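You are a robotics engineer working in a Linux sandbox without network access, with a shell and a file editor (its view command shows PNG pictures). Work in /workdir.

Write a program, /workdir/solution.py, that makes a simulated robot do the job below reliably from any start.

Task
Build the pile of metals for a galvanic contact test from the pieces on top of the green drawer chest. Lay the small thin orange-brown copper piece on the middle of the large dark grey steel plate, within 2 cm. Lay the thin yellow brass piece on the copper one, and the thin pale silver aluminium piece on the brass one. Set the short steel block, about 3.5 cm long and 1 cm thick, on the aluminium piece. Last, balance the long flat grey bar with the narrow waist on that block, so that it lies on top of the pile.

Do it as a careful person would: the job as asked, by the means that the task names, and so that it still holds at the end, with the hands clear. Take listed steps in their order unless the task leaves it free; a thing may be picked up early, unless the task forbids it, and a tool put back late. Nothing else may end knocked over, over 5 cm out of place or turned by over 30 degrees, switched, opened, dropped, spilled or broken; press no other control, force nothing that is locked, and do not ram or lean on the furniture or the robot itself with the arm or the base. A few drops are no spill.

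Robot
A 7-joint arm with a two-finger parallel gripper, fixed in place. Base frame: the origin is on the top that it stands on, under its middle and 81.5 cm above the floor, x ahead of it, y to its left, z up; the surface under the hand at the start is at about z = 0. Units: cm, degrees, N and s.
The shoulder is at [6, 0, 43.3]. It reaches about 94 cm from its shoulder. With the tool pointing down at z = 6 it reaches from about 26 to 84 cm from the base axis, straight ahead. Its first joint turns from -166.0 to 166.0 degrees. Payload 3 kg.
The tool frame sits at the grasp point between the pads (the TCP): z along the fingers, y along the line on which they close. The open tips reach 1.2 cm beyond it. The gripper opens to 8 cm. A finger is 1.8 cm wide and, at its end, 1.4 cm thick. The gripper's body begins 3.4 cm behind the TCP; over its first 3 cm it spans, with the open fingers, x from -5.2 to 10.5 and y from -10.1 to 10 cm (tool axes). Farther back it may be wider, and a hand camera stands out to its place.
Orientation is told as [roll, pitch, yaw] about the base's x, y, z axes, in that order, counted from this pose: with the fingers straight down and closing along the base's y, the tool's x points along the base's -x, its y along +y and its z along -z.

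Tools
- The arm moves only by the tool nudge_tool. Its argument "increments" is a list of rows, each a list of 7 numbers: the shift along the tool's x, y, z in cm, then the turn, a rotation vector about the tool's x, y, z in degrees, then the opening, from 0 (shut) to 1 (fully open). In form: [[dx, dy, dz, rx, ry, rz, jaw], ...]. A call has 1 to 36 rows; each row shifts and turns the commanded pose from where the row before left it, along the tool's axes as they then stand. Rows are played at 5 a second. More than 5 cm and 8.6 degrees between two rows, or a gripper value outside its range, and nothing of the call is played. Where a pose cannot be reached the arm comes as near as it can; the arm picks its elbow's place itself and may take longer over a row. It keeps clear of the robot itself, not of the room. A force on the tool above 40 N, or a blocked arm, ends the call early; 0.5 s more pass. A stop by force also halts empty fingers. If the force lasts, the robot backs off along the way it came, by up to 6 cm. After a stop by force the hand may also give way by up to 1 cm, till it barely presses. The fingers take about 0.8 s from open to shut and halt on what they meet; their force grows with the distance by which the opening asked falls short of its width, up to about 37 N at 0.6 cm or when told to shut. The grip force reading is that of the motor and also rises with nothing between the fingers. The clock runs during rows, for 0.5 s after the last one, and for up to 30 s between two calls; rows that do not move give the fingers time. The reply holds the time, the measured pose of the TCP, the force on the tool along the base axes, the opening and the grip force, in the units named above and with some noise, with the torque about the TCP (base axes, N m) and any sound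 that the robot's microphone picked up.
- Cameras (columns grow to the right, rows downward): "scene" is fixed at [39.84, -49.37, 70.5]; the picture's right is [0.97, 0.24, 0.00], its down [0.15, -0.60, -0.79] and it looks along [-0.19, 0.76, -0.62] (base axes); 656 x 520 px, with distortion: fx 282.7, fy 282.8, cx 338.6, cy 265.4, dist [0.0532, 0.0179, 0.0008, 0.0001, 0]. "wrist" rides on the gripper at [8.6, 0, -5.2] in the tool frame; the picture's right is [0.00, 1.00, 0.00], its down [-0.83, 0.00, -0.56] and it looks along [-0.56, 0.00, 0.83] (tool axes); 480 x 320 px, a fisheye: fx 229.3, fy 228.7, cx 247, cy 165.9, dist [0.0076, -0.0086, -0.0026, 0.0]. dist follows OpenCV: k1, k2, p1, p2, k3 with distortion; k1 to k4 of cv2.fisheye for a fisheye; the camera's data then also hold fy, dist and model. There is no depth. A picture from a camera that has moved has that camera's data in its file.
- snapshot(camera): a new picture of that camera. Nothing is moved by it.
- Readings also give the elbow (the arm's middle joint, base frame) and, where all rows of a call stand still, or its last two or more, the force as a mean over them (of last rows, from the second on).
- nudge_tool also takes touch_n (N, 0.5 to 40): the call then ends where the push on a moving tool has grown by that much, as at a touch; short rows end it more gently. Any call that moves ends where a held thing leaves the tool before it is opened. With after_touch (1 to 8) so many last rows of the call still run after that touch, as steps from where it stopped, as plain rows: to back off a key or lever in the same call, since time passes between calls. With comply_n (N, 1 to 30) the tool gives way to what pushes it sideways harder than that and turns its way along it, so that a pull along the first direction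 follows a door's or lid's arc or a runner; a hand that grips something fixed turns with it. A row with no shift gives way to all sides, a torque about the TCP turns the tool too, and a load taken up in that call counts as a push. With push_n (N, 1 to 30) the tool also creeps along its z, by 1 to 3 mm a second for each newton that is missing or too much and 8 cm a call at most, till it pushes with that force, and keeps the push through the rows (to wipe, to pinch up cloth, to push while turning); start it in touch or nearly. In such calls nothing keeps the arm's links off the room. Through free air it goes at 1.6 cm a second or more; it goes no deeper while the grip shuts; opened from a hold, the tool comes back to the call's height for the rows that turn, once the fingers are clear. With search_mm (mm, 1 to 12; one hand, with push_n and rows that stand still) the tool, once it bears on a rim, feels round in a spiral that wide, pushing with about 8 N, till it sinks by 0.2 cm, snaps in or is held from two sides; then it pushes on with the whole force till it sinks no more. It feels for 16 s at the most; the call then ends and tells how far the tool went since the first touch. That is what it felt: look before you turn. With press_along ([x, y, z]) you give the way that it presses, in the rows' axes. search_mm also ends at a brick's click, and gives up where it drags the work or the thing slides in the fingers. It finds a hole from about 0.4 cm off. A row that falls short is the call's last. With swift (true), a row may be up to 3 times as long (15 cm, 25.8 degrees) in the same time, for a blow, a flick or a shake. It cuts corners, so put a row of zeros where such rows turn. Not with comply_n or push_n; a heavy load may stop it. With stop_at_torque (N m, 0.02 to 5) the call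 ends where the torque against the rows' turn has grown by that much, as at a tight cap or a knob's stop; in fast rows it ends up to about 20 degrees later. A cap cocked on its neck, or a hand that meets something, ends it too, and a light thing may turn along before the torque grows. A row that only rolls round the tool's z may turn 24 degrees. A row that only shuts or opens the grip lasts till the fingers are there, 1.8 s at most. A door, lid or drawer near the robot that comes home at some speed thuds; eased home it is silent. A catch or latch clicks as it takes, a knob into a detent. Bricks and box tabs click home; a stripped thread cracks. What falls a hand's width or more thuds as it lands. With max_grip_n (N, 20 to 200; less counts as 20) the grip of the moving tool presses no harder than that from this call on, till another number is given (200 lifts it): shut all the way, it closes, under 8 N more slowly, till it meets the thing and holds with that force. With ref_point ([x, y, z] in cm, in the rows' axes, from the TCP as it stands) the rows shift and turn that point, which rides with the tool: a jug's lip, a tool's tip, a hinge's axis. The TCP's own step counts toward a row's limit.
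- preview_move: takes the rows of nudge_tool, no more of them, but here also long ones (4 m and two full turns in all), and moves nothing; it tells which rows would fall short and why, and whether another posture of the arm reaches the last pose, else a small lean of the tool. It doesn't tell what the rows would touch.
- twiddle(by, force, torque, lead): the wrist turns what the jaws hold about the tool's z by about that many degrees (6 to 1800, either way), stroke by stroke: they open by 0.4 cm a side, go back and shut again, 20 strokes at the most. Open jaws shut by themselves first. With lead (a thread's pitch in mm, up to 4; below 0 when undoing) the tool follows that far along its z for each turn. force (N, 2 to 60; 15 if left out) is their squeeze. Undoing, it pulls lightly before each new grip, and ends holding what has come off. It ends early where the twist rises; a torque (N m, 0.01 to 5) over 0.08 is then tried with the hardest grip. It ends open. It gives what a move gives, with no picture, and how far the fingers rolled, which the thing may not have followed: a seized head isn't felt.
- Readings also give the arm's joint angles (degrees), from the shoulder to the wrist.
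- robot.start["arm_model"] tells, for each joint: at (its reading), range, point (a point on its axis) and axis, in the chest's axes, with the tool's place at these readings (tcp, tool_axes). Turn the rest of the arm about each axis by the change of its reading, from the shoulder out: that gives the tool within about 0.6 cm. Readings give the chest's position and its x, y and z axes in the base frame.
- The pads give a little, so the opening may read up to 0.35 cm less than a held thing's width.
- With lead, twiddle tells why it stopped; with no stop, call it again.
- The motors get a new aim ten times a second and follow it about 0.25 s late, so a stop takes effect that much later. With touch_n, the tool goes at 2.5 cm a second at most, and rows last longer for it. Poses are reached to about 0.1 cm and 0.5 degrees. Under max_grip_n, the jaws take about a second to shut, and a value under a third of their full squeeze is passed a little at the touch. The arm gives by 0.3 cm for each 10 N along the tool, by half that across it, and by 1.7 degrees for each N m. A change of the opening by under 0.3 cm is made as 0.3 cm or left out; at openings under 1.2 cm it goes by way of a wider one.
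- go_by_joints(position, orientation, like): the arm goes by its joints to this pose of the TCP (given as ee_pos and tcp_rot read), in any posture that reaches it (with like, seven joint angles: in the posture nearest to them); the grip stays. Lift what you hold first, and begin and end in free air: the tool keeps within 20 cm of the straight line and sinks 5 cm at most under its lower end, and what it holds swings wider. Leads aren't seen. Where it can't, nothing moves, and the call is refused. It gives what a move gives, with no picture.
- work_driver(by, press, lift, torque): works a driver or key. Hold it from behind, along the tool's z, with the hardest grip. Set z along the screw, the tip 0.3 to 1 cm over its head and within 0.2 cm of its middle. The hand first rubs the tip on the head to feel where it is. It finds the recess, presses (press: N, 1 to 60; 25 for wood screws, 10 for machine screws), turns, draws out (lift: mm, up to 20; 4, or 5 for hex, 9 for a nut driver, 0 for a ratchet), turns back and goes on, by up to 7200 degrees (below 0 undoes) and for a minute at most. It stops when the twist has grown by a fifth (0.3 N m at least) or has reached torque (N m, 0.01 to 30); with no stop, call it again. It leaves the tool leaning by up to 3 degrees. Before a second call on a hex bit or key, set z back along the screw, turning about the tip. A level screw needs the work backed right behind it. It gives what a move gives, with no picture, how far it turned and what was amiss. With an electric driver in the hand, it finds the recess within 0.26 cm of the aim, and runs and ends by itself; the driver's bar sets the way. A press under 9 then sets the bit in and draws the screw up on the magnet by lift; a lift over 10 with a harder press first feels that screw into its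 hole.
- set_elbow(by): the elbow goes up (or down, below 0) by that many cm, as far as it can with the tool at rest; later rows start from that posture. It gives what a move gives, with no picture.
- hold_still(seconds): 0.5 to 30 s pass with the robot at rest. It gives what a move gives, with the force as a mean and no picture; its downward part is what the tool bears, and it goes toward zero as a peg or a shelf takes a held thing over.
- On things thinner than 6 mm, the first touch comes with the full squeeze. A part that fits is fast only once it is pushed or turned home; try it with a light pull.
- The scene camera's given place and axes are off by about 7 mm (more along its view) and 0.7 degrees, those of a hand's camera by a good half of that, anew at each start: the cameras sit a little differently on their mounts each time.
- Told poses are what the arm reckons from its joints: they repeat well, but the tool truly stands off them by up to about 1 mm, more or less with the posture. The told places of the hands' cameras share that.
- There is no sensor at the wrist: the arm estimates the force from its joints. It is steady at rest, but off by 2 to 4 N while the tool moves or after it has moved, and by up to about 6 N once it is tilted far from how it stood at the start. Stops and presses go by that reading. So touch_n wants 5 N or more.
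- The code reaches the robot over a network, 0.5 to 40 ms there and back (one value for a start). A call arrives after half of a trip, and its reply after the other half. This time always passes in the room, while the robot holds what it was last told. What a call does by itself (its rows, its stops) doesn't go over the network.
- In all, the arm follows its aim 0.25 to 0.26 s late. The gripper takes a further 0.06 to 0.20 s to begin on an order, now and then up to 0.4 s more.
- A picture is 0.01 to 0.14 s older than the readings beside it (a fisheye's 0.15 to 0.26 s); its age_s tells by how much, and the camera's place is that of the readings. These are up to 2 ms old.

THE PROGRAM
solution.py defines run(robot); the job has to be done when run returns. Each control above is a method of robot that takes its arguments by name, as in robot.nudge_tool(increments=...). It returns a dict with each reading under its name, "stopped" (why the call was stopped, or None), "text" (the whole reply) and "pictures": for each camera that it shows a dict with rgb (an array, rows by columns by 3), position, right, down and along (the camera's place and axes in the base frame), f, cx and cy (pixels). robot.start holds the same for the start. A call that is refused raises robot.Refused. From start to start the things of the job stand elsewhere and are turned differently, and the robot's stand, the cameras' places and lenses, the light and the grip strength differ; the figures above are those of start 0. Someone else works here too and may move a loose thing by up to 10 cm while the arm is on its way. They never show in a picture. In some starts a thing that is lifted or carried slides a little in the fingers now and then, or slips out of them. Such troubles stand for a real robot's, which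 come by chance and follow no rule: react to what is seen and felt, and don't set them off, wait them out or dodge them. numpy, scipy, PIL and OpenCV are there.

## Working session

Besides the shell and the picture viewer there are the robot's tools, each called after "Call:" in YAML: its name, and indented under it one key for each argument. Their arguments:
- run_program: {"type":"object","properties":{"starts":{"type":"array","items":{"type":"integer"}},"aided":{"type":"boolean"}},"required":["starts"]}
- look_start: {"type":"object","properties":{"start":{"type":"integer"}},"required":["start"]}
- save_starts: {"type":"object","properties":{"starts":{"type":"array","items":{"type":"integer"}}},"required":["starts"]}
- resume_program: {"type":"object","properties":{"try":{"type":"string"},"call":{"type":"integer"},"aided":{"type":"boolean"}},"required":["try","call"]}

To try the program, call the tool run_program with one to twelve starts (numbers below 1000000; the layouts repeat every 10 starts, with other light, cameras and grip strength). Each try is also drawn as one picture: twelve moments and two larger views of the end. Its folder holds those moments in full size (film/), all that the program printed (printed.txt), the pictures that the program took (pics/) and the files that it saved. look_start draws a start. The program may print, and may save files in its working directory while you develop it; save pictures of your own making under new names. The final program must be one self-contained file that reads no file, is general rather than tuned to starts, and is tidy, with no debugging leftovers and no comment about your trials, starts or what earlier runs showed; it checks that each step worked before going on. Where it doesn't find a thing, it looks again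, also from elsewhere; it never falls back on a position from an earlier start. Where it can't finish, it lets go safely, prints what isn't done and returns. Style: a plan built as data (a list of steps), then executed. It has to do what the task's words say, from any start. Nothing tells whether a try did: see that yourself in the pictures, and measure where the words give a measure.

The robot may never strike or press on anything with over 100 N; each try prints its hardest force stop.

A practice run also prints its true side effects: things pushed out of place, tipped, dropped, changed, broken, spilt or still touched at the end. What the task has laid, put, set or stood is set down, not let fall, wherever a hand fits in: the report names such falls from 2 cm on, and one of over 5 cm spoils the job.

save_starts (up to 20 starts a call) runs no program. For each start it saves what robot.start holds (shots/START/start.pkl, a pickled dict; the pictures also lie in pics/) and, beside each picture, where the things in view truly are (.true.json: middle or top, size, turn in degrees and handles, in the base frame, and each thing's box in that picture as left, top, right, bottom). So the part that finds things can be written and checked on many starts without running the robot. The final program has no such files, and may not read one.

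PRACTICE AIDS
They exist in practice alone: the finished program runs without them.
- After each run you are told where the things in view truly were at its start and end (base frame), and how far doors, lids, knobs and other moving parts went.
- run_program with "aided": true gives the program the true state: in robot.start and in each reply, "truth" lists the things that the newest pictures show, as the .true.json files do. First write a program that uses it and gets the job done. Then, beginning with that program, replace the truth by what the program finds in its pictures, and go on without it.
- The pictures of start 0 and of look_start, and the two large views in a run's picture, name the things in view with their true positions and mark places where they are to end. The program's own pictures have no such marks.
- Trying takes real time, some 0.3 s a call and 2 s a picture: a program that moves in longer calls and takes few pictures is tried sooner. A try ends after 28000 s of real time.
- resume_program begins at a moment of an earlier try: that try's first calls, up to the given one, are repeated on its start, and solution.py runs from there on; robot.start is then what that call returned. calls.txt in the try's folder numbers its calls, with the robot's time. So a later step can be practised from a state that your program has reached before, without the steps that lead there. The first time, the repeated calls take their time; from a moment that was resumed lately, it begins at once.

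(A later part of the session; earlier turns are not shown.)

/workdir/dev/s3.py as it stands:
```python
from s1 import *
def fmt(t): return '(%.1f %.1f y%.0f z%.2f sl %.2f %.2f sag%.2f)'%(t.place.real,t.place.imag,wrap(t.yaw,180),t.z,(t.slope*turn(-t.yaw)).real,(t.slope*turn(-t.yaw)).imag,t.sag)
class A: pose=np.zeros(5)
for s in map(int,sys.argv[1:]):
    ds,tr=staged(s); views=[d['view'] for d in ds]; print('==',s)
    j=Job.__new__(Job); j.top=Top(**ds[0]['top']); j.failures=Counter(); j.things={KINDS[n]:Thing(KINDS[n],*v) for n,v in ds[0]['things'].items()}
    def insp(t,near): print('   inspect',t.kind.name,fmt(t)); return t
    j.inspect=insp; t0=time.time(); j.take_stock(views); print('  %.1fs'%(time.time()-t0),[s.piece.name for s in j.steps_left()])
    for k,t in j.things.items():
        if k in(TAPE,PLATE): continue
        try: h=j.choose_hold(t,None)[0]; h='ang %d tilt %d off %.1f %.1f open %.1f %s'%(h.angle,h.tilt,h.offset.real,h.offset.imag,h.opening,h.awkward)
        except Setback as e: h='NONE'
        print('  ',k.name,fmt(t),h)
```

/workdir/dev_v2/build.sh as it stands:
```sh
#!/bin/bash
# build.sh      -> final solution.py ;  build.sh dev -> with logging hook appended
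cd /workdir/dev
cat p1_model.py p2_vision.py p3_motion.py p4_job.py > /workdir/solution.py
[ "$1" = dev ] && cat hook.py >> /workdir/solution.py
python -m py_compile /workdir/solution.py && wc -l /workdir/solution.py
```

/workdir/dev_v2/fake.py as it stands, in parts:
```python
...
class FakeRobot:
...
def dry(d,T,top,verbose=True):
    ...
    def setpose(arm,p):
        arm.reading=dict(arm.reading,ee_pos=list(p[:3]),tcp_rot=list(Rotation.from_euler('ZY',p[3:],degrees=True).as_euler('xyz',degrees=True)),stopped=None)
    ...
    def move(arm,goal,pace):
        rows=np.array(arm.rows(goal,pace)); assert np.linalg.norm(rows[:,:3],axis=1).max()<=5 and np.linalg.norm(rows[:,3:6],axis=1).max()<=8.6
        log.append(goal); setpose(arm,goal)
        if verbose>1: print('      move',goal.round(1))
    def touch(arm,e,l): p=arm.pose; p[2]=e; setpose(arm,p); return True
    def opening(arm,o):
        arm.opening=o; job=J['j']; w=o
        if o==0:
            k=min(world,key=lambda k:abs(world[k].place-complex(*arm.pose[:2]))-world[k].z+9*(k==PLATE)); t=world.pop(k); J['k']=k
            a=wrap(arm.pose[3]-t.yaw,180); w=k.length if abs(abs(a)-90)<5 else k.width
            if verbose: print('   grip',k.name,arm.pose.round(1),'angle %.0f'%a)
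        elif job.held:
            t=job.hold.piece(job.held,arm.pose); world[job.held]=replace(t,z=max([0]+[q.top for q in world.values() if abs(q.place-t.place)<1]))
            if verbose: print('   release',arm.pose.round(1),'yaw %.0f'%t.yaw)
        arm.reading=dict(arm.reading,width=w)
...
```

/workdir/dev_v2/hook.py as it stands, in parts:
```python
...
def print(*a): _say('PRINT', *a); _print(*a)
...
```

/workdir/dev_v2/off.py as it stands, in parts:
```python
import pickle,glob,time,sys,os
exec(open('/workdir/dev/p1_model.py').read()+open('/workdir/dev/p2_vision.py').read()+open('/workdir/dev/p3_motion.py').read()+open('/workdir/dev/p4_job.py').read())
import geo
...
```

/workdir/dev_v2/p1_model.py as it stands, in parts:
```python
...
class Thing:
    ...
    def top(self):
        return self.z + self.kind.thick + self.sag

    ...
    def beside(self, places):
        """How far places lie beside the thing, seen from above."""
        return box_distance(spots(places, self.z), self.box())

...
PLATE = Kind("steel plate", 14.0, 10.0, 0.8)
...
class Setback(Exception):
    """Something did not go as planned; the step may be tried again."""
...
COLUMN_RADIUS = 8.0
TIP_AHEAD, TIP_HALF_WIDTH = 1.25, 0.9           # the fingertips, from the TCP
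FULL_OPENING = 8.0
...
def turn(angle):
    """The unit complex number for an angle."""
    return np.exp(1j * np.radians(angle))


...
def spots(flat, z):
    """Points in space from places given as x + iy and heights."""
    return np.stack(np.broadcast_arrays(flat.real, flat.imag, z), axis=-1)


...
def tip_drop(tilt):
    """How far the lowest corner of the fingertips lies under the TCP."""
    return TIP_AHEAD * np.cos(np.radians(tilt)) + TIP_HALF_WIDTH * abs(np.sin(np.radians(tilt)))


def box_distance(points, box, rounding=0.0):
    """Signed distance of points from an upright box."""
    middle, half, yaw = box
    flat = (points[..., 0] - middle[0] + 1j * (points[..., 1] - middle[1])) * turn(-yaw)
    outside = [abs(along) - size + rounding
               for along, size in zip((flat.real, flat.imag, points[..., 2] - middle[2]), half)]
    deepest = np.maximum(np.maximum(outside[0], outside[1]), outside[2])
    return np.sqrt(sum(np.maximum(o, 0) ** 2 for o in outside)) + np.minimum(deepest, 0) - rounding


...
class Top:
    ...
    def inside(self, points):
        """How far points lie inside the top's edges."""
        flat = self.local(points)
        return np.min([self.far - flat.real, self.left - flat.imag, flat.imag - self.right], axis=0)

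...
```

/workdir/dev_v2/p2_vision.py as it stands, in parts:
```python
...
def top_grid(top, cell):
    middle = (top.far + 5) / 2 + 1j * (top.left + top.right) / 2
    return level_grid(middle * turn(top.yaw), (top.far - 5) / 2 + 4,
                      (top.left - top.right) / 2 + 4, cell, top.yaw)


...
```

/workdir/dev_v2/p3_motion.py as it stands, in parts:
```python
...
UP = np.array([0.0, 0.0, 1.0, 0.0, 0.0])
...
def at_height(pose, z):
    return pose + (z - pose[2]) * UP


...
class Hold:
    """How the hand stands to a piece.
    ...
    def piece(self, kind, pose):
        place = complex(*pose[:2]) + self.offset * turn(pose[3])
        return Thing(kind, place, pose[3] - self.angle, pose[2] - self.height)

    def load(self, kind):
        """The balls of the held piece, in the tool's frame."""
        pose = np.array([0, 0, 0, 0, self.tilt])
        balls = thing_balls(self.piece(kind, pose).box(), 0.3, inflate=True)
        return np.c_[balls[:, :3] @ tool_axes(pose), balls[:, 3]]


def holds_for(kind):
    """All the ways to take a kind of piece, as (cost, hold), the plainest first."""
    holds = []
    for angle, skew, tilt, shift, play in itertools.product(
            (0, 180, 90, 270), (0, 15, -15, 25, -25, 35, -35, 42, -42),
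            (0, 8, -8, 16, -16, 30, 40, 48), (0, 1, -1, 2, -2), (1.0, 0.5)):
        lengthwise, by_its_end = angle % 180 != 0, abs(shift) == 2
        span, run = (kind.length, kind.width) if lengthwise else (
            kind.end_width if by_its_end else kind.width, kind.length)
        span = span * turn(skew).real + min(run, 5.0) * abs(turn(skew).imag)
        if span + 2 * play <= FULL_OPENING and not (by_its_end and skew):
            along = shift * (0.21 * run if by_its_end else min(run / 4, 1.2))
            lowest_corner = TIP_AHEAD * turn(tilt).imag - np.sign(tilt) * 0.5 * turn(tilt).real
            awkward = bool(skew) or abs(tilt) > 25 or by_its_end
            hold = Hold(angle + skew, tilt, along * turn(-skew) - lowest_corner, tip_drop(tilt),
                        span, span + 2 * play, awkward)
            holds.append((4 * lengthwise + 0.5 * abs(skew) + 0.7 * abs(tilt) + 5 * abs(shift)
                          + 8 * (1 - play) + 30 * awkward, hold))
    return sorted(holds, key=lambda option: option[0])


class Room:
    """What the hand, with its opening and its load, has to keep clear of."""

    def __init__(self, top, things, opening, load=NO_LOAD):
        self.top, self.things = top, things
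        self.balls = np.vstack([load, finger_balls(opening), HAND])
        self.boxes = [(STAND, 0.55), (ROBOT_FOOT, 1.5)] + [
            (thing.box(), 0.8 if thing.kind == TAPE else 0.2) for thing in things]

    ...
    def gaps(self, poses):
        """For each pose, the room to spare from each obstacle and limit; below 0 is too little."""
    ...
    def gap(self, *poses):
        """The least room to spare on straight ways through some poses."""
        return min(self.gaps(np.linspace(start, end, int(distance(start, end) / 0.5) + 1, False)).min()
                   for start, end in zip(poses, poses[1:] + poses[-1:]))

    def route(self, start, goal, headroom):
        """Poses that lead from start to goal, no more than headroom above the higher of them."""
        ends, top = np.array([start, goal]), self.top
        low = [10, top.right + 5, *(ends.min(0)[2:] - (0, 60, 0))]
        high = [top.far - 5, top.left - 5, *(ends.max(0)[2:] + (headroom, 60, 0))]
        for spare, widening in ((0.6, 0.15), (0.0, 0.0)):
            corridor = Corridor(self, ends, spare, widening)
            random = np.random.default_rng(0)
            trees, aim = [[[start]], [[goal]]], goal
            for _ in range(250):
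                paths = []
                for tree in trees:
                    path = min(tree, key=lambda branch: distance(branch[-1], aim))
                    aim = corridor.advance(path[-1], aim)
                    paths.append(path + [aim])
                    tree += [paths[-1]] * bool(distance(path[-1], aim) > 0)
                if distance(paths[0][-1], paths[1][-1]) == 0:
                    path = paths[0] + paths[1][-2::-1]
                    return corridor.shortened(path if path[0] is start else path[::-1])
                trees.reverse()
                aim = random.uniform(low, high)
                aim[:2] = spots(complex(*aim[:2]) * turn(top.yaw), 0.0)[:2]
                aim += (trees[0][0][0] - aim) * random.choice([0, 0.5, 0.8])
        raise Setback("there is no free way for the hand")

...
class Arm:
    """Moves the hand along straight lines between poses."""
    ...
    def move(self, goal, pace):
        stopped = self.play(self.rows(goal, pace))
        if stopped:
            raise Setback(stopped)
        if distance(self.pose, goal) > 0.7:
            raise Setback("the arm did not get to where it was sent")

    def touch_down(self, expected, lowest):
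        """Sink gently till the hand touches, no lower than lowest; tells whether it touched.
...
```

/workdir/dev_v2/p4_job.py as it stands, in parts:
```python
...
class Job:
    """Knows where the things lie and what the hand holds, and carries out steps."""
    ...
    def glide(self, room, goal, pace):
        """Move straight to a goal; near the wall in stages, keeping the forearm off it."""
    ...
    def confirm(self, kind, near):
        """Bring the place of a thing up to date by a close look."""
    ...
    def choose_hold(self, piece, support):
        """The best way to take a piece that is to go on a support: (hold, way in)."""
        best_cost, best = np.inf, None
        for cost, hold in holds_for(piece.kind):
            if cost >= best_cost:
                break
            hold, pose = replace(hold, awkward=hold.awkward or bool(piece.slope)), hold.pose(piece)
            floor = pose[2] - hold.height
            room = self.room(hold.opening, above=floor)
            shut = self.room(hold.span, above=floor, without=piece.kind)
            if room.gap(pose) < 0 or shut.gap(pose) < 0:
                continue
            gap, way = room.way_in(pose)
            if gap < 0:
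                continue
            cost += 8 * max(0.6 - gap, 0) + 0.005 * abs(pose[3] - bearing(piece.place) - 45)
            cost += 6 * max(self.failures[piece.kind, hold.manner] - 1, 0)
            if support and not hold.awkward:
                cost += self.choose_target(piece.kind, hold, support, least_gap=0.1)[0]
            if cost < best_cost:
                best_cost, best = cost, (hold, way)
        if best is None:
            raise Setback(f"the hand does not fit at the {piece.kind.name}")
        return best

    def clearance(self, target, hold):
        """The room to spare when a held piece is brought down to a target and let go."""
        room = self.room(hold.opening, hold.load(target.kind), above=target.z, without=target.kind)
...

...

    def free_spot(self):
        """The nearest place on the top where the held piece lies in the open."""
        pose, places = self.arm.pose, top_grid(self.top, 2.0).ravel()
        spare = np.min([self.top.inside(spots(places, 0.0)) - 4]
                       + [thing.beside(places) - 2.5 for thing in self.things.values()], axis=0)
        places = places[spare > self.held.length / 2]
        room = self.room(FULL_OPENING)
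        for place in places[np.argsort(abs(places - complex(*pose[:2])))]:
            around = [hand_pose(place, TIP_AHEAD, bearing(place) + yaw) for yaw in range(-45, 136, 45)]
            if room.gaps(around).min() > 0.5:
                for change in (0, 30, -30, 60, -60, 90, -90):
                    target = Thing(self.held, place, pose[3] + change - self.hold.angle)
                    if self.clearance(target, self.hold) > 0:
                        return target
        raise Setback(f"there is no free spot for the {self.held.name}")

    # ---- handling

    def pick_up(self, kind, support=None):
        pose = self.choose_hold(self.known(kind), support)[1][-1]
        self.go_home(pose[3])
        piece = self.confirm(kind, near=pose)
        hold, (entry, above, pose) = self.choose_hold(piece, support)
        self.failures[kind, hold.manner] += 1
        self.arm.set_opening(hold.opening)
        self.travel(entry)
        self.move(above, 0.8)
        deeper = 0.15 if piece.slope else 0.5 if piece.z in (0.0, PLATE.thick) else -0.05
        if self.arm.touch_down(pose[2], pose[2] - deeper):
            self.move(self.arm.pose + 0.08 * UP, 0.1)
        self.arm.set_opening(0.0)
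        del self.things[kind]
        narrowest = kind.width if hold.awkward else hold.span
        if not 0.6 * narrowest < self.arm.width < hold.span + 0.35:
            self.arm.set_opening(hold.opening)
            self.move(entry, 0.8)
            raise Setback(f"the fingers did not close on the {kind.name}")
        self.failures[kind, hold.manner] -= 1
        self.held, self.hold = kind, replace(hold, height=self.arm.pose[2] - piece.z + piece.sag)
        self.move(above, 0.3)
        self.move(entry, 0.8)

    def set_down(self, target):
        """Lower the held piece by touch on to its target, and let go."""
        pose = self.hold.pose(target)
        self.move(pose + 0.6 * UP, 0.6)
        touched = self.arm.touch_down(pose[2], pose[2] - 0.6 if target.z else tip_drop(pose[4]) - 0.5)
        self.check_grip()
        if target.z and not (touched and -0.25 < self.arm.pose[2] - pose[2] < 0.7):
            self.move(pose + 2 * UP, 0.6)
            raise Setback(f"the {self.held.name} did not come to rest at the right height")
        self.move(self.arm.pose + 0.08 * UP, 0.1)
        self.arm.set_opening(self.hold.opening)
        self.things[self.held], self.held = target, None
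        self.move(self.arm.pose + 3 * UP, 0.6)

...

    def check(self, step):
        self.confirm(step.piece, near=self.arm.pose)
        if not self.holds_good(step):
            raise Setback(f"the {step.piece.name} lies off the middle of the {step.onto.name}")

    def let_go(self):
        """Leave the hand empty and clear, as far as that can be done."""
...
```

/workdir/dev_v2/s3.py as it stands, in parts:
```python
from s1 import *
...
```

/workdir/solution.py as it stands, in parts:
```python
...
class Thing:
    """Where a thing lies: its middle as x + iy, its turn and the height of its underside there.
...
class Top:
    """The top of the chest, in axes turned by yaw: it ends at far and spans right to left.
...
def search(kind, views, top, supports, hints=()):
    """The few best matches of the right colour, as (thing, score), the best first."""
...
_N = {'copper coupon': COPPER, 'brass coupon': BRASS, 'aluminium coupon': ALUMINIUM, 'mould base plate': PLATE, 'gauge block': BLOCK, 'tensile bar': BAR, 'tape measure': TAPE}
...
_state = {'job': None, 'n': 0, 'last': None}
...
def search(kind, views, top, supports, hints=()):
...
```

```bash
cd /workdir/dev; python - <<'EOF'
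s=open('p3_motion.py').read()
a=s.index('def holds_for'); b=s.index('class Room')
s=s[:a]+'''def holds_for(kind):
    """All the ways to take a kind of piece, as (cost, hold), the plainest first.

    The last ones have no span: the shut fingertips press on the piece, to slide it.
    """
    holds, tilts = [], (0, 8, -8, 16, -16, 30, 40, 48)
    for angle, skew, tilt, shift, play in itertools.product(
            (0, 180, 90, 270), (0, 15, -15, 25, -25, 35, -35, 42, -42), tilts,
            (0, 1, -1, 2, -2), (1.0, 0.5)):
        lengthwise, by_its_end = angle % 180 != 0, abs(shift) == 2
        span, run = (kind.length, kind.width) if lengthwise else (
            kind.end_width if by_its_end else kind.width, kind.length)
        span = span * turn(skew).real + min(run, 5.0) * abs(turn(skew).imag)
        if span + 2 * play <= FULL_OPENING and not (by_its_end and skew):
            along = shift * (0.21 * run if by_its_end else min(run / 4, 1.2))
            awkward = bool(skew) or abs(tilt) > 25 or by_its_end
            hold = Hold(angle + skew, tilt, along * turn(-skew) - tip_ahead(tilt), tip_drop(tilt),
                        span, span + 2 * play, awkward)
            holds.append((4 * lengthwise + 0.5 * abs(skew) + 0.7 * abs(tilt) + 5 * abs(shift)
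                          + 8 * (1 - play) + 30 * awkward, hold))
    for angle, tilt, shift in itertools.product(range(0, 360, 15), tilts, (0, 1, -1)):
        offset = shift * min(kind.length / 4, 2.0) * turn(-angle) - tip_ahead(tilt)
        hold = Hold(angle, tilt, offset, tip_drop(tilt) + kind.thick, 0.0, 0.0, True)
        holds.append((100 + 0.3 * abs(tilt) + 5 * abs(shift), hold))
    return sorted(holds, key=lambda option: option[0])


'''+s[b:]
open('p3_motion.py','w').write(s)
s=open('p1_model.py').read()
s=s.replace('''def box_distance(''','''def tip_ahead(tilt):
    """How far behind the TCP, seen from above, the fingertips come lowest."""
    return TIP_LENGTH * turn(tilt).imag - np.sign(tilt) * 0.5 * turn(tilt).real


def box_distance(''').replace('TIP_AHEAD','TIP_LENGTH').replace('def tip_ahead','def tip_lag')
open('p1_model.py','w').write(s)
for f in ('p3_motion.py','p4_job.py'):
    s=open(f).read().replace('TIP_AHEAD','TIP_LENGTH').replace('tip_ahead','tip_lag'); open(f,'w').write(s)
s=open('p4_job.py').read()
s=s.replace("floor = pose[2] - hold.height\n","floor = pose[2] - tip_drop(hold.tilt)\n")
s=s.replace('''    # ---- handling
''','''    def roomier_spot(self, piece, hold):
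        """Where to slide a piece by a hold, so that the fingers then fit round it best."""
        room, start = self.room(0.0, hold.load(piece.kind), without=piece.kind), hold.pose(piece)
        least = np.minimum(room.gaps(start) - 0.05, 0)
        targets = [replace(piece, place=piece.place + 5 * turn(way)) for way in range(0, 360, 15)]
        targets = [target for target in targets
                   if self.top.inside(spots(target.place, 0.0)) > 3
                   and (room.gaps(np.linspace(start, hold.pose(target), 12)) > least).all()]
        if not targets:
            raise Setback(f"the {piece.kind.name} is hemmed in")
        plain = [grip for _, grip in holds_for(piece.kind)[:2]]
        return max(targets, key=lambda target: max(self.clearance(target, grip) for grip in plain))

    # ---- handling
''')
s=s.replace('''        self.move(above, 0.8)
        deeper =''','''        self.move(above, 0.8)
        if not hold.span:
            self.slide(piece, hold)
            raise Setback(f"the {kind.name} had to be slid out into the open")
        deeper =''')
s=s.replace('''    def set_down(self''','''    def slide(self, piece, hold):
        """Press the shut fingertips on a piece under them, and draw it to a roomier spot."""
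        pose, target = hold.pose(piece), self.roomier_spot(piece, hold)
        if self.arm.touch_down(pose[2], pose[2] - 0.3) and self.arm.pose[2] < pose[2] + 0.3:
            del self.things[piece.kind]
            self.glide(self.room(0.0), at_height(hold.pose(target), self.arm.pose[2] - 0.05), 0.5)
        self.move(self.arm.pose + 0.6 * UP, 0.3)

    def set_down(self''')
s=s.replace('''    def check(self, step):
        self.confirm(step.piece, near=self.arm.pose)
''','''    def check(self, step):
        """See that a step holds good.  Shifts as small as the camera's errors are left out."""
        laid = self.things[step.piece]
        if abs(self.confirm(step.piece, near=self.arm.pose).place - laid.place) < 0.3:
            self.things[step.piece] = replace(self.things[step.piece], place=laid.place)
''')
open('p4_job.py','w').write(s)
s=open('fake.py').read()
s=s.replace("        log.append(goal); setpose(arm,goal)","        if J.get('press') is not None:\n            k=J['press']; world[k]=replace(world[k],place=world[k].place+complex(*(goal-arm.pose)[:2])); J['press']=None\n            if verbose: print('   slide',k.name,arm.pose.round(1),goal.round(1))\n        log.append(goal); setpose(arm,goal)")
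s=s.replace("def touch(arm,e,l): p=arm.pose; p[2]=e; setpose(arm,p); return True","def touch(arm,e,l):\n        p=arm.pose; p[2]=e; setpose(arm,p)\n        if arm.opening==0 and not J['j'].held: J['press']=min(world,key=lambda k:abs(world[k].place-complex(*p[:2]))+9*(k==PLATE))\n        return True")
s=s.replace("        if o==0:\n","        if o==0 and arm.pose[2]<4.5:\n")
open('fake.py','w').write(s)
EOF
export OMP_NUM_THREADS=1 OPENBLAS_NUM_THREADS=1; (V=1 timeout 560 python rnd.py "[9,21,31,50,52]" > r0.txt 2>&1 &) ; V=1 timeout 560 python rnd.py "[63,64,82,103]" > r1.txt 2>&1; sleep 25; cat r0.txt r1.txt | grep -E "slide|ok|FAIL|Error|line" | cut -c1-330
```

```text
Looking again: the hand does not fit at the steel block.
Looking again: the hand does not fit at the steel block.
Looking again: the hand does not fit at the steel block.
Looking again: the hand does not fit at the steel block.
Looking again: the hand does not fit at the steel block.
Looking again: the hand does not fit at the steel block.
Looking again: the hand does not fit at the steel block.
Looking again: the hand does not fit at the steel block.
9 FAIL 45 130 18s st(38,7,50) ta(61,3,-37) fl(55,12,-40) co(73,11,10) br(49,-14,-23) al(25,-15,-67) BL(21,19,47) the hand does not fit at the steel block.
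Looking again: the aluminium piece needs a better grip.
   slide flat bar [ 65.9  21.4   1.8  61.2 -16. ] [ 64.6  16.5   1.8  61.2 -16. ]
Looking again: the flat bar had to be slid out into the open.
21 ok 0 135 6s the aluminium piece needs a better grip. the flat bar had to be slid out into the open.
   slide flat bar [ 21.   50.9   1.6 129.4   0. ] [ 25.8  52.2   1.6 129.4   0. ]
Looking again: the flat bar had to be slid out into the open.
   slide flat bar [ 26.   52.    1.8 129.4   8. ] [ 29.5  55.5   1.7 129.4   8. ]
Looking again: the flat bar had to be slid out into the open.
Looking again: the flat bar needs a better grip.
31 ok 45 160 9s the flat bar had to be slid out into the open. the flat bar needs a better grip.
   slide flat bar [ 49.6 -19.2   1.8  74.2 -16. ] [ 46.1 -22.7   1.8  74.2 -16. ]
Looking again: the flat bar had to be slid out into the open.
50 ok -45 103 5s the flat bar had to be slid out into the open.
   slide flat bar [ 59.3 -30.    1.6  56.7   0. ] [ 61.8 -34.3   1.6  56.7   0. ]
Looking again: the flat bar had to be slid out into the open.
Looking again: the flat bar is hemmed in.
   slide flat bar [ 61.1 -32.3   1.8  56.7  -8. ] [ 58.6 -27.9   1.7  56.7  -8. ]
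Looking again: the flat bar had to be slid out into the open.
   slide flat bar [ 59.5 -29.7   1.8  56.7  -8. ] [ 57.  -25.4   1.7  56.7  -8. ]
Looking again: the flat bar had to be slid out into the open.
Looking again: the flat bar needs a better grip.
52 ok -45 200 13s the flat bar had to be slid out into the open. the flat bar is hemmed in. the flat bar needs a better grip.
   slide flat bar [ 17.3  47.5   1.6 150.5   0. ] [ 20.9  51.    1.6 150.5   0. ]
Looking again: the flat bar had to be slid out into the open.
   slide flat bar [ 20.9  51.    1.6 135.5   0. ] [ 16.5  48.5   1.6 135.5   0. ]
Looking again: the flat bar had to be slid out into the open.
   slide flat bar [ 16.3  48.7   1.8 135.5  -8. ] [ 13.8  44.4   1.7 135.5  -8. ]
Looking again: the flat bar had to be slid out into the open.
Looking again: the flat bar needs a better grip.
63 ok 45 180 10s the flat bar had to be slid out into the open. the flat bar needs a better grip.
Looking again: the hand does not fit at the steel block.
Looking again: the hand does not fit at the steel block.
Looking again: the hand does not fit at the steel block.
Looking again: the hand does not fit at the steel block.
Looking again: the hand does not fit at the steel block.
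Looking again: the hand does not fit at the steel block.
Looking again: the hand does not fit at the steel block.
Looking again: the hand does not fit at the steel block.
64 FAIL 45 137 17s st(50,-11,-84) ta(69,8,38) fl(59,5,35) co(75,5,1) br(45,10,12) al(37,14,59) BL(19,18,-85) the hand does not fit at the steel block.
Looking again: the aluminium piece needs a better grip.
   slide flat bar [ 55.2 -27.5   1.6  25.3   0. ] [ 55.2 -32.5   1.6  25.3   0. ]
Looking again: the flat bar had to be slid out into the open.
82 ok -45 137 7s the aluminium piece needs a better grip. the flat bar had to be slid out into the open.
Looking again: the hand does not fit at the aluminium piece.
Looking again: the hand does not fit at the aluminium piece.
Looking again: the hand does not fit at the aluminium piece.
Looking again: the hand does not fit at the aluminium piece.
Looking again: the hand does not fit at the aluminium piece.
Looking again: the hand does not fit at the aluminium piece.
Looking again: the hand does not fit at the aluminium piece.
Looking again: the hand does not fit at the aluminium piece.
103 FAIL 45 116 17s st(36,-10,65) ta(63,-9,-35) fl(73,-13,-38) co(63,0,-3) br(43,0,83) al(20,19,27) BL(25,-16,62) the hand does not fit at the aluminium piece.
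```

```bash
cd /workdir/dev; python - <<'EOF'
s=open('p4_job.py').read()
a=s.index('    def roomier_spot'); b=s.index('    # ---- handling')
s=s[:a]+'''    def roomier_spot(self, piece, hold):
        """The nearest place where the fingers fit round a piece, and to which it can be slid."""
        room, start = self.room(0.0, hold.load(piece.kind), without=piece.kind), hold.pose(piece)
        least = np.minimum(room.gaps(start) - 0.05, 0)
        plain = [grip for _, grip in holds_for(piece.kind)[:2]]
        for place in self.places_near(piece.place, from_edge=4)[:300]:
            target = replace(piece, place=place)
            if (max(self.clearance(target, grip) for grip in plain) > 0.6
                    and (room.gaps(np.linspace(start, hold.pose(target), 30)) > least).all()):
                return target
        raise Setback(f"the {piece.kind.name} is hemmed in")

'''+s[b:]
a=s.index('    def free_spot'); b=s.index('            around = [')
s=s[:a]+'''    def places_near(self, middle, from_edge):
        """Places all over the top, the nearest to a middle first."""
        places = top_grid(self.top, 2.0).ravel()
        places = places[self.top.inside(spots(places, 0.0)) > from_edge]
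        return places[np.argsort(abs(places - middle))]

    def free_spot(self):
        """The nearest place on the top where the held piece lies in the open."""
        pose, radius, room = self.arm.pose, self.held.length / 2, self.room(FULL_OPENING)
        places = self.places_near(complex(*pose[:2]), from_edge=radius + 4)
        spare = np.min([thing.beside(places) for thing in self.things.values()], axis=0)
        for place in places[spare > radius + 2.5]:
'''+s[b:]
open('p4_job.py','w').write(s)
EOF
export OMP_NUM_THREADS=1 OPENBLAS_NUM_THREADS=1; (V=1 timeout 560 python rnd.py "[21,31,50]" > r0.txt 2>&1 &) ; V=1 timeout 560 python rnd.py "[52,63,82]" > r1.txt 2>&1; sleep 8; cat r0.txt r1.txt | grep -E "  slide|^[0-9]|Error|line" | cut -c1-330; python s3.py 8 | grep bar
```

```text
   slide flat bar [ 65.9  21.4   1.8  61.2 -16. ] [ 65.1  16.    1.8  61.2 -16. ]
21 ok 0 135 7s the aluminium piece needs a better grip. the flat bar had to be slid out into the open.
   slide flat bar [ 21.   50.9   1.6 114.4   0. ] [ 43.2  60.    1.6 114.4   0. ]
31 ok 45 179 20s the flat bar is hemmed in. the flat bar had to be slid out into the open.
   slide flat bar [ 49.6 -19.2   1.8  74.2 -16. ] [ 45.9 -23.3   1.8  74.2 -16. ]
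50 ok -45 103 6s the flat bar had to be slid out into the open.
   slide flat bar [ 59.3 -30.    1.6  56.7   0. ] [ 37.4 -15.    1.6  56.7   0. ]
52 ok -45 109 6s the flat bar had to be slid out into the open.
63 FAIL 45 206 31s st(62,-9,1) ta(55,16,-11) fl(46,21,-14) co(67,16,-3) br(39,6,29) al(33,-9,76) BL(36,12,-4) the flat bar is hemmed in.
   slide flat bar [ 55.2 -27.5   1.6  10.3   0. ] [ 58.6 -50.3   1.6  10.3   0. ]
82 ok -45 204 22s the aluminium piece needs a better grip. the flat bar is hemmed in. the flat bar had to be slid out into the open.
  6.8s ['steel block', 'flat bar']
   flat bar (19.3 44.0 y34 z0.00 sl -0.00 0.00 sag0.00) ang 270 tilt -8 off -0.3 0.0 open 0.0 True
```

```bash
cd /workdir/dev; python - <<'EOF'
s=open('p4_job.py').read()
a=s.index('    def roomier_spot'); b=s.index('    # ---- handling')
s=s[:a]+'''    def roomier_spot(self, piece, hold):
        """A place nearby to which a piece can be slid, and where the fingers fit round it best."""
        room, start = self.room(0.0, hold.load(piece.kind), without=piece.kind), hold.pose(piece)
        least = np.minimum(room.gaps(start) - 0.05, 0)
        targets = [replace(piece, place=place) for place in self.places_near(piece.place, 4)[1:150]]
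        targets = [target for target in targets
                   if (room.gaps(np.linspace(start, hold.pose(target), 20)) > least).all()]
        if not targets:
            raise Setback(f"the {piece.kind.name} is hemmed in")
        plain = [grip for _, grip in holds_for(piece.kind)[:2]]
        return max(targets, key=lambda target: min(
            0.6, max(self.clearance(target, grip) for grip in plain)))

'''+s[b:]
open('p4_job.py','w').write(s)
EOF
export OMP_NUM_THREADS=1 OPENBLAS_NUM_THREADS=1; (V=1 timeout 560 python rnd.py "[21,31,50]" > r0.txt 2>&1 &) ; V=1 timeout 560 python rnd.py "[52,63,82]" > r1.txt 2>&1; sleep 8; cat r0.txt r1.txt | grep -E "  slide|^[0-9]|Error|line" | cut -c1-330
```

```text
   slide flat bar [ 65.9  21.4   1.8  61.2 -16. ] [ 65.1  16.    1.8  61.2 -16. ]
21 ok 0 135 7s the aluminium piece needs a better grip. the flat bar had to be slid out into the open.
   slide flat bar [ 21.   50.9   1.6 129.4   0. ] [ 23.4  51.5   1.6 129.4   0. ]
   slide flat bar [ 23.4  51.5   1.6 129.4   0. ] [ 24.9  52.9   1.6 129.4   0. ]
   slide flat bar [ 24.9  52.9   1.6 114.4   0. ] [ 22.   52.9   1.6 114.4   0. ]
   slide flat bar [ 21.9  53.2   1.8 114.4  -8. ] [ 24.7  53.2   1.7 114.4  -8. ]
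   slide flat bar [ 24.9  52.9   1.6 114.4   0. ] [ 22.   52.9   1.6 114.4   0. ]
   slide flat bar [ 21.9  53.2   1.8 114.4  -8. ] [ 24.7  53.2   1.7 114.4  -8. ]
   slide flat bar [ 25.2  52.8   1.8 159.4   8. ] [ 26.6  54.2   1.7 159.4   8. ]
   slide flat bar [ 26.6  54.2   1.8 159.4   8. ] [ 25.2  52.8   1.7 159.4   8. ]
31 FAIL 45 226 22s st(31,9,-5) ta(58,13,-33) fl(51,21,-36) co(76,10,-52) br(32,-13,-39) al(48,3,24) BL(41,16,32) the flat bar had to be slid out into the open.
   slide flat bar [ 49.6 -19.2   1.8  74.2 -16. ] [ 45.9 -23.3   1.8  74.2 -16. ]
50 ok -45 103 6s the flat bar had to be slid out into the open.
   slide flat bar [ 59.3 -30.    1.6  56.7   0. ] [ 61.4 -33.3   1.6  56.7   0. ]
   slide flat bar [ 61.4 -33.3   1.6  56.7   0. ] [ 62.8 -34.8   1.6  56.7   0. ]
52 FAIL -45 162 15s st(48,3,-89) ta(72,15,-15) fl(63,21,-18) co(41,20,71) br(34,-12,-76) al(51,-14,-2) BL(32,13,-77) the flat bar had to be slid out into the open. the hand does not fit at the flat bar.
   slide flat bar [ 17.3  47.5   1.6 150.5   0. ] [ 10.7  41.6   1.6 150.5   0. ]
63 ok 45 134 7s the flat bar had to be slid out into the open. the flat bar needs a better grip.
   slide flat bar [ 55.2 -27.5   1.6  25.3   0. ] [ 55.8 -30.5   1.6  25.3   0. ]
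82 ok -45 135 7s the aluminium piece needs a better grip. the flat bar had to be slid out into the open.
```

```bash
cd /workdir/dev; python - <<'EOF'
s=open('p4_job.py').read()
a=s.index('    def roomier_spot'); b=s.index('    # ---- handling')
s=s[:a]+'''    def slide_route(self, piece, hold):
        """Poses by which a piece can be slid to the nearest place where the fingers fit round it."""
        room = self.room(0.0, hold.load(piece.kind), without=piece.kind)
        plain = [grip for _, grip in holds_for(piece.kind)[:2]]
        for place in self.places_near(piece.place, from_edge=6):
            target = replace(piece, place=place)
            if (abs(place - piece.place) > 2 and room.gap(hold.pose(target)) > 0.6
                    and max(self.clearance(target, grip) for grip in plain) > 0.6):
                return room.route(hold.pose(piece), hold.pose(target), headroom=0, turning=0)
        raise Setback(f"there is no free spot for the {piece.kind.name}")

'''+s[b:]
a=s.index('    def slide(self'); b=s.index('    def set_down(self')
s=s[:a]+'''    def slide(self, piece, hold):
        """Press the shut fingertips on the piece under them, and draw it out into the open."""
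        route, z = self.slide_route(piece, hold), hold.pose(piece)[2]
        if self.arm.touch_down(z, z - 0.3) and self.arm.pose[2] < z + 0.3:
            del self.things[piece.kind]
            pressed = self.arm.pose[2] - 0.05
            for pose in route:
                self.glide(self.room(0.0), at_height(pose, pressed), 0.5)
        self.move(self.arm.pose + 0.6 * UP, 0.3)

'''+s[b:]
open('p4_job.py','w').write(s)
s=open('p3_motion.py').read()
s=s.replace('''    def route(self, start, goal, headroom):
        """Poses that lead from start to goal, no more than headroom above the higher of them."""''','''    def route(self, start, goal, headroom, turning=60):
        """Poses that lead from start to goal, passing their height and yaw by so much at most."""''').replace("(0, 60, 0))]","(0, turning, 0))]").replace("(headroom, 60, 0))]","(headroom, turning, 0))]")
open('p3_motion.py','w').write(s)
s=open('fake.py').read()
s=s.replace("; J['press']=None\n","; J['press']=None if goal[2]>arm.pose[2]+.3 else k\n")
open('fake.py','w').write(s)
EOF
export OMP_NUM_THREADS=1 OPENBLAS_NUM_THREADS=1; (V=1 timeout 560 python rnd.py "[21,31,50]" > r0.txt 2>&1 &) ; V=1 timeout 560 python rnd.py "[52,63,82]" > r1.txt 2>&1; sleep 8; cat r0.txt r1.txt | grep -E "  slide|^[0-9]|Error|line" | cut -c1-230
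```

```text
   slide flat bar [ 65.9  21.4   1.8  61.2 -16. ] [ 65.1  16.    1.8  61.2 -16. ]
   slide flat bar [ 65.1  16.    1.8  61.2 -16. ] [ 65.1  16.    2.4  61.2 -16. ]
21 ok 0 135 7s the aluminium piece needs a better grip. the flat bar had to be slid out into the open.
   slide flat bar [ 21.   50.9   1.6 114.4   0. ] [ 48.3  61.9   1.6 114.4   0. ]
   slide flat bar [ 48.3  61.9   1.6 114.4   0. ] [ 45.3  48.8   1.6 114.4   0. ]
   slide flat bar [ 45.3  48.8   1.6 114.4   0. ] [ 32.5  38.    1.6 114.4   0. ]
   slide flat bar [ 32.5  38.    1.6 114.4   0. ] [ 23.4  40.2   1.6 114.4   0. ]
   slide flat bar [ 23.4  40.2   1.6 114.4   0. ] [ 23.4  40.2   2.2 114.4   0. ]
31 ok 45 181 22s there is no free way for the hand. the flat bar had to be slid out into the open.
   slide flat bar [ 49.6 -19.2   1.8  74.2 -16. ] [ 45.9 -23.3   1.8  74.2 -16. ]
   slide flat bar [ 45.9 -23.3   1.8  74.2 -16. ] [ 45.9 -23.3   2.4  74.2 -16. ]
50 ok -45 103 6s the flat bar had to be slid out into the open.
52 FAIL -45 203 30s st(48,3,-89) ta(72,15,-15) fl(63,21,-18) co(41,20,71) br(34,-12,-76) al(51,-14,-2) BL(32,13,-77) there is no free way for the hand.
63 FAIL 45 206 30s st(62,-9,1) ta(55,16,-11) fl(46,21,-14) co(67,16,-3) br(39,6,29) al(33,-9,76) BL(36,12,-4) there is no free way for the hand.
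82 FAIL -45 207 27s st(57,-9,86) ta(63,10,-47) fl(58,20,-50) co(75,-11,3) br(30,17,-76) al(23,7,-17) BL(43,1,-43) the aluminium piece needs a better grip. there is no free way for the hand.
```

```bash
cd /workdir/dev; python - <<'EOF'
s=open('p4_job.py').read()
a=s.index('    def slide_route'); b=s.index('    # ---- handling')
s=s[:a]+'''    def roomier_spot(self, piece, hold):
        """The nearest place to which a piece can be slid, and where the fingers fit round it."""
        room, start = self.room(0.0, hold.load(piece.kind), without=piece.kind), hold.pose(piece)
        least = np.minimum(room.gaps(start) - 0.1, 0)
        plain = [grip for _, grip in holds_for(piece.kind)[:2]]
        for place in self.places_near(piece.place, from_edge=5)[4:400]:
            target = replace(piece, place=place)
            if (max(self.clearance(target, grip) for grip in plain) > 0.3
                    and (room.gaps(np.linspace(start, hold.pose(target), 30)) > least).all()):
                return target
        raise Setback(f"the {piece.kind.name} is hemmed in")

'''+s[b:]
a=s.index('    def slide(self'); b=s.index('    def set_down(self')
s=s[:a]+'''    def slide(self, piece, hold):
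        """Press the shut fingertips on the piece under them, and draw it out into the open."""
        goal = hold.pose(self.roomier_spot(piece, hold))
        if self.arm.touch_down(goal[2], goal[2] - 0.3) and self.arm.pose[2] < goal[2] + 0.3:
            del self.things[piece.kind]
            self.glide(self.room(0.0), at_height(goal, self.arm.pose[2] - 0.05), 0.5)
        self.move(self.arm.pose + 0.6 * UP, 0.3)

'''+s[b:]
open('p4_job.py','w').write(s)
s=open('p3_motion.py').read()
s=s.replace('''    def route(self, start, goal, headroom, turning=60):
        """Poses that lead from start to goal, passing their height and yaw by so much at most."""''','''    def route(self, start, goal, headroom):
        """Poses that lead from start to goal, no more than headroom above the higher of them."""''').replace("(0, turning, 0))]","(0, 60, 0))]").replace("(headroom, turning, 0))]","(headroom, 60, 0))]")
open('p3_motion.py','w').write(s)
EOF
export OMP_NUM_THREADS=1 OPENBLAS_NUM_THREADS=1; (timeout 560 python rnd.py "[21,31,50]" > r0.txt 2>&1 &) ; timeout 560 python rnd.py "[52,63,82]" > r1.txt 2>&1; sleep 8; cat r0.txt r1.txt | cut -c1-230
cat > resume_hook.py <<'EOF'

# ======== resume helper (practice only): take over what was known in the staged run
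_init = Job.__init__
def _resumed(j, robot):
    import glob
    s = min((1, 3, 6, 7, 8), key=lambda s: abs(np.array(robot.start['ee_pos']) - _END[s]).sum())
    d = _KNOWN[s]
    j.arm = Arm(robot); j.mount = np.array(d['mount']); j.top = Top(**d['top']); j.held = j.hold = None; j.failures = Counter(); j.surveys = 0
    j.things = {k: Thing(k, *d['things'][k.name]) for k in _N.values() if k.name in d['things']}; _state['job'] = j
Job.__init__ = _resumed
EOF
python - <<'EOF'
import pickle,glob,re,numpy as np
K={};E={}
for s in (1,3,6,7,8):
    f=sorted(glob.glob(f'/workdir/runs/011_start{s}/snap*.pkl'),key=lambda f:int(f.split('snap')[-1][:-4]))[-1]; d=pickle.load(open(f,'rb'))
    K[s]=dict(mount=[float(x) for x in d['mount']],top={k:float(v) for k,v in d['top'].items()},things={k:(complex(v[0]),float(v[1]),float(v[2])) for k,v in d['things'].items()})
    l=[l for l in open(f'/workdir/runs/011_start{s}/log.txt') if ' nudge ' in l][-1]; E[s]=eval(re.search(r'\[.*?\]',l)[0]); print(s,l[:60],open(f'/workdir/runs/011_start{s}/calls.txt').readlines()[-1])
open('/workdir/dev/resume_hook.py','a').write('_KNOWN = %r\n_END = %r\n'%(K,E))
EOF
./build.sh dev; cat resume_hook.py >> ../solution.py
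```

```text
21 ok 0 135 6s the aluminium piece needs a better grip. the flat bar had to be slid out into the open.
31 ok 45 179 21s the flat bar is hemmed in. the flat bar had to be slid out into the open.
50 ok -45 103 6s the flat bar had to be slid out into the open.
52 ok -45 109 6s the flat bar had to be slid out into the open.
63 FAIL 45 206 33s st(62,-9,1) ta(55,16,-11) fl(46,21,-14) co(67,16,-3) br(39,6,29) al(33,-9,76) BL(36,12,-4) the flat bar is hemmed in.
82 ok -45 204 22s the aluminium piece needs a better grip. the flat bar is hemmed in. the flat bar had to be slid out into the open.
1 349 nudge 2  [56.41, 4.16, 24.98] [-0.3, 0.0, -179.8] F [-1. 349 422.7 s nudge_tool

3 204 nudge 2  [56.36, 9.07, 24.95] [0.0, -0.2, -165.0] F [0.5 204 267.1 s nudge_tool

6 293 nudge 2  [56.36, 4.23, 25.04] [0.0, 0.1, 180.0] F [1.3,  293 350.6 s nudge_tool

7 1114 nudge 2  [42.8, -36.96, 25.01] [0.1, -0.2, 143.0] F [1. 1114 1292.4 s nudge_tool

8 306 nudge 2  [36.59, 42.74, 24.99] [0.1, -0.1, -134.9] F [-1 306 387.2 s nudge_tool

1516 /workdir/solution.py
```

Call:
resume_program:
  try: "011_start8"
  call: 306

```text
start 8: the program ran to its end; ended at 705 s after 247 calls; force stops 0; side effects: none; picture: runs/016_start8/film.png
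truly, at the start (base frame, cm): copper coupon middle [59.0, 45.2, 0.2], turned -45.0 degrees; mould base plate middle [23.5, 39.0, 0.4], turned -146.0 degrees; brass coupon middle [43.0, 25.7, 0.2], turned -173.0 degrees; aluminium coupon middle [27.8, 3.6, 0.2], turned -92.0 degrees; gauge block middle [34.7, 26.9, 0.5], turned 176.0 degrees; tensile bar middle [44.4, 64.7, 0.2], turned -2.0 degrees; wiring sheet middle [-23.6, 56.0, 31.9], its own corners [[-41.1, 60.7, 32.1], [-22.4, 38.1, 30.0], [-6.6, 51.8, 28.5], [-25.0, 74.1, 32.3]], 100% lying open; specimen archive drawer A1 middle [11.5, 4.6, -11.1], slid to 0.0 (shut 0.0, open 33.5)
truly, at the end (base frame, cm): mould base plate middle [23.5, 39.0, 0.4], turned -146.0 degrees; aluminium coupon middle [23.7, 39.4, 1.5], turned 33.0 degrees; gauge block middle [23.6, 39.5, 2.2], turned -147.0 degrees; tensile bar middle [23.6, 39.7, 2.9], turned 33.0 degrees; specimen archive drawer A2 middle [46.3, 39.4, -11.1], slid to 0.0 (shut 0.0, open 33.5); tape measure middle [54.4, 67.4, 3.3], turned 0.0 degrees
truly, parts that move: specimen archive drawer A1 slides from 0 (shut) to 335 (open) mm: 0 at the start, 0 to 0 on the way, 0 at the end; specimen archive drawer A2 slides from 0 (shut) to 335 (open) mm: 0 at the start, 0 to 0 on the way, 0 at the end
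The steel block lies on the aluminium piece.
Looking again: the flat bar had to be slid out into the open.
Looking again: the flat bar needs a better grip.
The flat bar lies on the steel block.
```

Call:
resume_program:
  try: "011_start3"
  call: 204

```text
start 3: the program ran to its end; ended at 635 s after 282 calls; force stops 0; side effects: none; picture: runs/017_start3/film.png
truly, at the start (base frame, cm): copper coupon middle [45.7, -10.3, 0.2], turned -90.0 degrees; mould base plate middle [29.6, 9.7, 0.4], turned -17.0 degrees; brass coupon middle [30.1, -9.2, 0.2], turned -75.0 degrees; aluminium coupon middle [27.6, -1.6, 0.2], turned 3.0 degrees; gauge block middle [49.8, 24.8, 0.5], turned 45.0 degrees; tensile bar middle [60.9, 18.6, 0.2], turned 37.0 degrees; tape measure middle [67.0, 27.0, 3.3], turned 39.0 degrees; specimen archive drawer A2 middle [60.6, 0.1, -11.1], slid to 0.0 (shut 0.0, open 33.5); steel coupon middle [46.5, -5.9, -12.5], turned 80.0 degrees
truly, at the end (base frame, cm): mould base plate middle [29.6, 9.7, 0.4], turned -17.0 degrees; aluminium coupon middle [29.5, 9.5, 1.5], turned 74.0 degrees; gauge block middle [29.5, 9.2, 2.2], turned -106.0 degrees; tensile bar middle [30.0, 9.3, 2.9], turned 74.0 degrees; tape measure middle [67.0, 27.0, 3.3], turned 39.0 degrees; specimen archive drawer A2 middle [60.6, 0.1, -11.1], slid to 0.0 (shut 0.0, open 33.5); steel coupon middle [46.5, -5.9, -12.5], turned 80.0 degrees
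truly, parts that move: specimen archive drawer A2 slides from 0 (shut) to 335 (open) mm: 0 at the start, 0 to 0 on the way, 0 at the end; specimen archive drawer A4 slides from 0 (shut) to 335 (open) mm: 0 at the start, 0 to 0 on the way, 0 at the end; specimen archive drawer A1 slides from 0 (shut) to 335 (open) mm: 0 at the start, 0 to 0 on the way, 0 at the end; specimen archive drawer A6 slides from 0 (shut) to 335 (open) mm: 0 at the start, 0 to 0 on the way, 0 at the end; specimen archive drawer A3 slides from 0 (shut) to 335 (open) mm: 0 at the start, 0 to 0 on the way, 0 at the end; specimen archive drawer A5 slides from 0 (shut) to 335 (open) mm: 0 at the start, 0 to 0 on the way, 0 at the end
Looking again: the flat bar needs a better grip.
Looking again: the steel block lies off the middle of the aluminium piece.
Looking again: the steel block had to be slid out into the open.
The steel block lies on the aluminium piece.
The flat bar lies on the steel block.
```

Call:
resume_program:
  try: "011_start1"
  call: 349

```text
start 1: the program ran to its end; ended at 713 s after 252 calls; force stops 0; side effects: none; picture: runs/018_start1/film.png
truly, at the start (base frame, cm): copper coupon middle [34.4, -8.3, 0.2], turned -90.0 degrees; mould base plate middle [52.5, 16.8, 0.4], turned 171.0 degrees; brass coupon middle [46.0, -8.8, 0.2], turned -146.0 degrees; aluminium coupon middle [35.7, 12.1, 0.2], turned -32.0 degrees; gauge block middle [25.7, -5.1, 0.5], turned 143.0 degrees; tensile bar middle [63.4, -7.8, 0.2], turned -46.0 degrees; tape measure middle [72.6, -12.7, 3.3], turned -43.0 degrees; specimen archive drawer A2 middle [60.6, -4.9, -11.1], slid to 0.0 (shut 0.0, open 33.5)
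truly, at the end (base frame, cm): mould base plate middle [52.6, 16.8, 0.4], turned 171.0 degrees; brass coupon middle [52.7, 16.9, 1.2], turned -100.0 degrees; aluminium coupon middle [53.2, 16.9, 1.5], turned -99.0 degrees; gauge block middle [53.5, 17.1, 2.2], turned 94.0 degrees; tensile bar middle [53.5, 17.1, 2.9], turned 95.0 degrees; tape measure middle [72.6, -12.7, 3.3], turned -43.0 degrees; specimen archive drawer A2 middle [60.6, -4.9, -11.1], slid to 0.0 (shut 0.0, open 33.5)
truly, parts that move: specimen archive drawer A2 slides from 0 (shut) to 335 (open) mm: 0 at the start, 0 to 0 on the way, 0 at the end; specimen archive drawer A4 slides from 0 (shut) to 335 (open) mm: 0 at the start, 0 to 0 on the way, 0 at the end; specimen archive drawer A1 slides from 0 (shut) to 335 (open) mm: 0 at the start, 0 to 0 on the way, 0 at the end; specimen archive drawer A3 slides from 0 (shut) to 335 (open) mm: 0 at the start, 0 to 0 on the way, 0 at the end; specimen archive drawer A5 slides from 0 (shut) to 335 (open) mm: 0 at the start, 0 to 0 on the way, 0 at the end; specimen archive drawer A6 slides from 0 (shut) to 335 (open) mm: 0 at the start, 0 to 0 on the way, 0 at the end
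Looking again: the steel block lies off the middle of the aluminium piece.
Looking again: the flat bar lay in the way.
The flat bar lies on the steel block.
```

Call:
resume_program:
  try: "011_start6"
  call: 293

```text
start 6: the program ran to its end; ended at 1101 s after 626 calls; force stops 0; side effects: none; picture: runs/019_start6/film.png
truly, at the start (base frame, cm): copper coupon middle [74.2, -8.8, 0.2], turned -90.0 degrees; mould base plate middle [50.7, -11.0, 0.4], turned -1.0 degrees; brass coupon middle [25.7, 2.4, 0.2], turned -34.0 degrees; aluminium coupon middle [27.6, 8.4, 0.2], turned 9.0 degrees; gauge block middle [35.4, 1.8, 0.5], turned 17.0 degrees; tensile bar middle [73.1, 13.6, 0.2], turned 57.0 degrees
truly, at the end (base frame, cm): mould base plate middle [50.7, -11.0, 0.4], turned -1.0 degrees; brass coupon middle [50.6, -10.8, 1.2], turned -1.0 degrees; aluminium coupon middle [50.7, -10.9, 1.5], turned 180.0 degrees; gauge block middle [50.7, -10.9, 2.2], turned 179.0 degrees; tensile bar middle [50.7, -10.8, 2.9], turned -1.0 degrees; tape measure middle [75.8, 23.6, 3.3], turned 59.0 degrees; specimen archive drawer A2 middle [60.6, -4.9, -11.1], slid to 0.0 (shut 0.0, open 33.5)
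truly, parts that move: specimen archive drawer A2 slides from 0 (shut) to 335 (open) mm: 0 at the start, 0 to 0 on the way, 0 at the end; specimen archive drawer A4 slides from 0 (shut) to 335 (open) mm: 0 at the start, 0 to 0 on the way, 0 at the end; specimen archive drawer A6 slides from 0 (shut) to 335 (open) mm: 0 at the start, 0 to 0 on the way, 0 at the end; specimen archive drawer A1 slides from 0 (shut) to 335 (open) mm: 0 at the start, 0 to 0 on the way, 0 at the end; specimen archive drawer A3 slides from 0 (shut) to 335 (open) mm: 0 at the start, 0 to 0 on the way, 0 at the end; specimen archive drawer A5 slides from 0 (shut) to 335 (open) mm: 0 at the start, 0 to 0 on the way, 0 at the end
Looking again: the brass piece lay in the way.
Looking again: the aluminium piece lay in the way.
Looking again: the copper piece needs a better grip.
The copper piece lies on the steel plate.
Looking again: stopped in row 7: the held thing left the tool; the commanded pose is now the measured one.
Looking again: the brass piece needs a better grip.
The brass piece lies on the copper piece.
The aluminium piece lies on the brass piece.
The steel block lies on the aluminium piece.
Looking again: stopped in row 4: the held thing left the tool; the commanded pose is now the measured one.
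The flat bar lies on the steel block.
```

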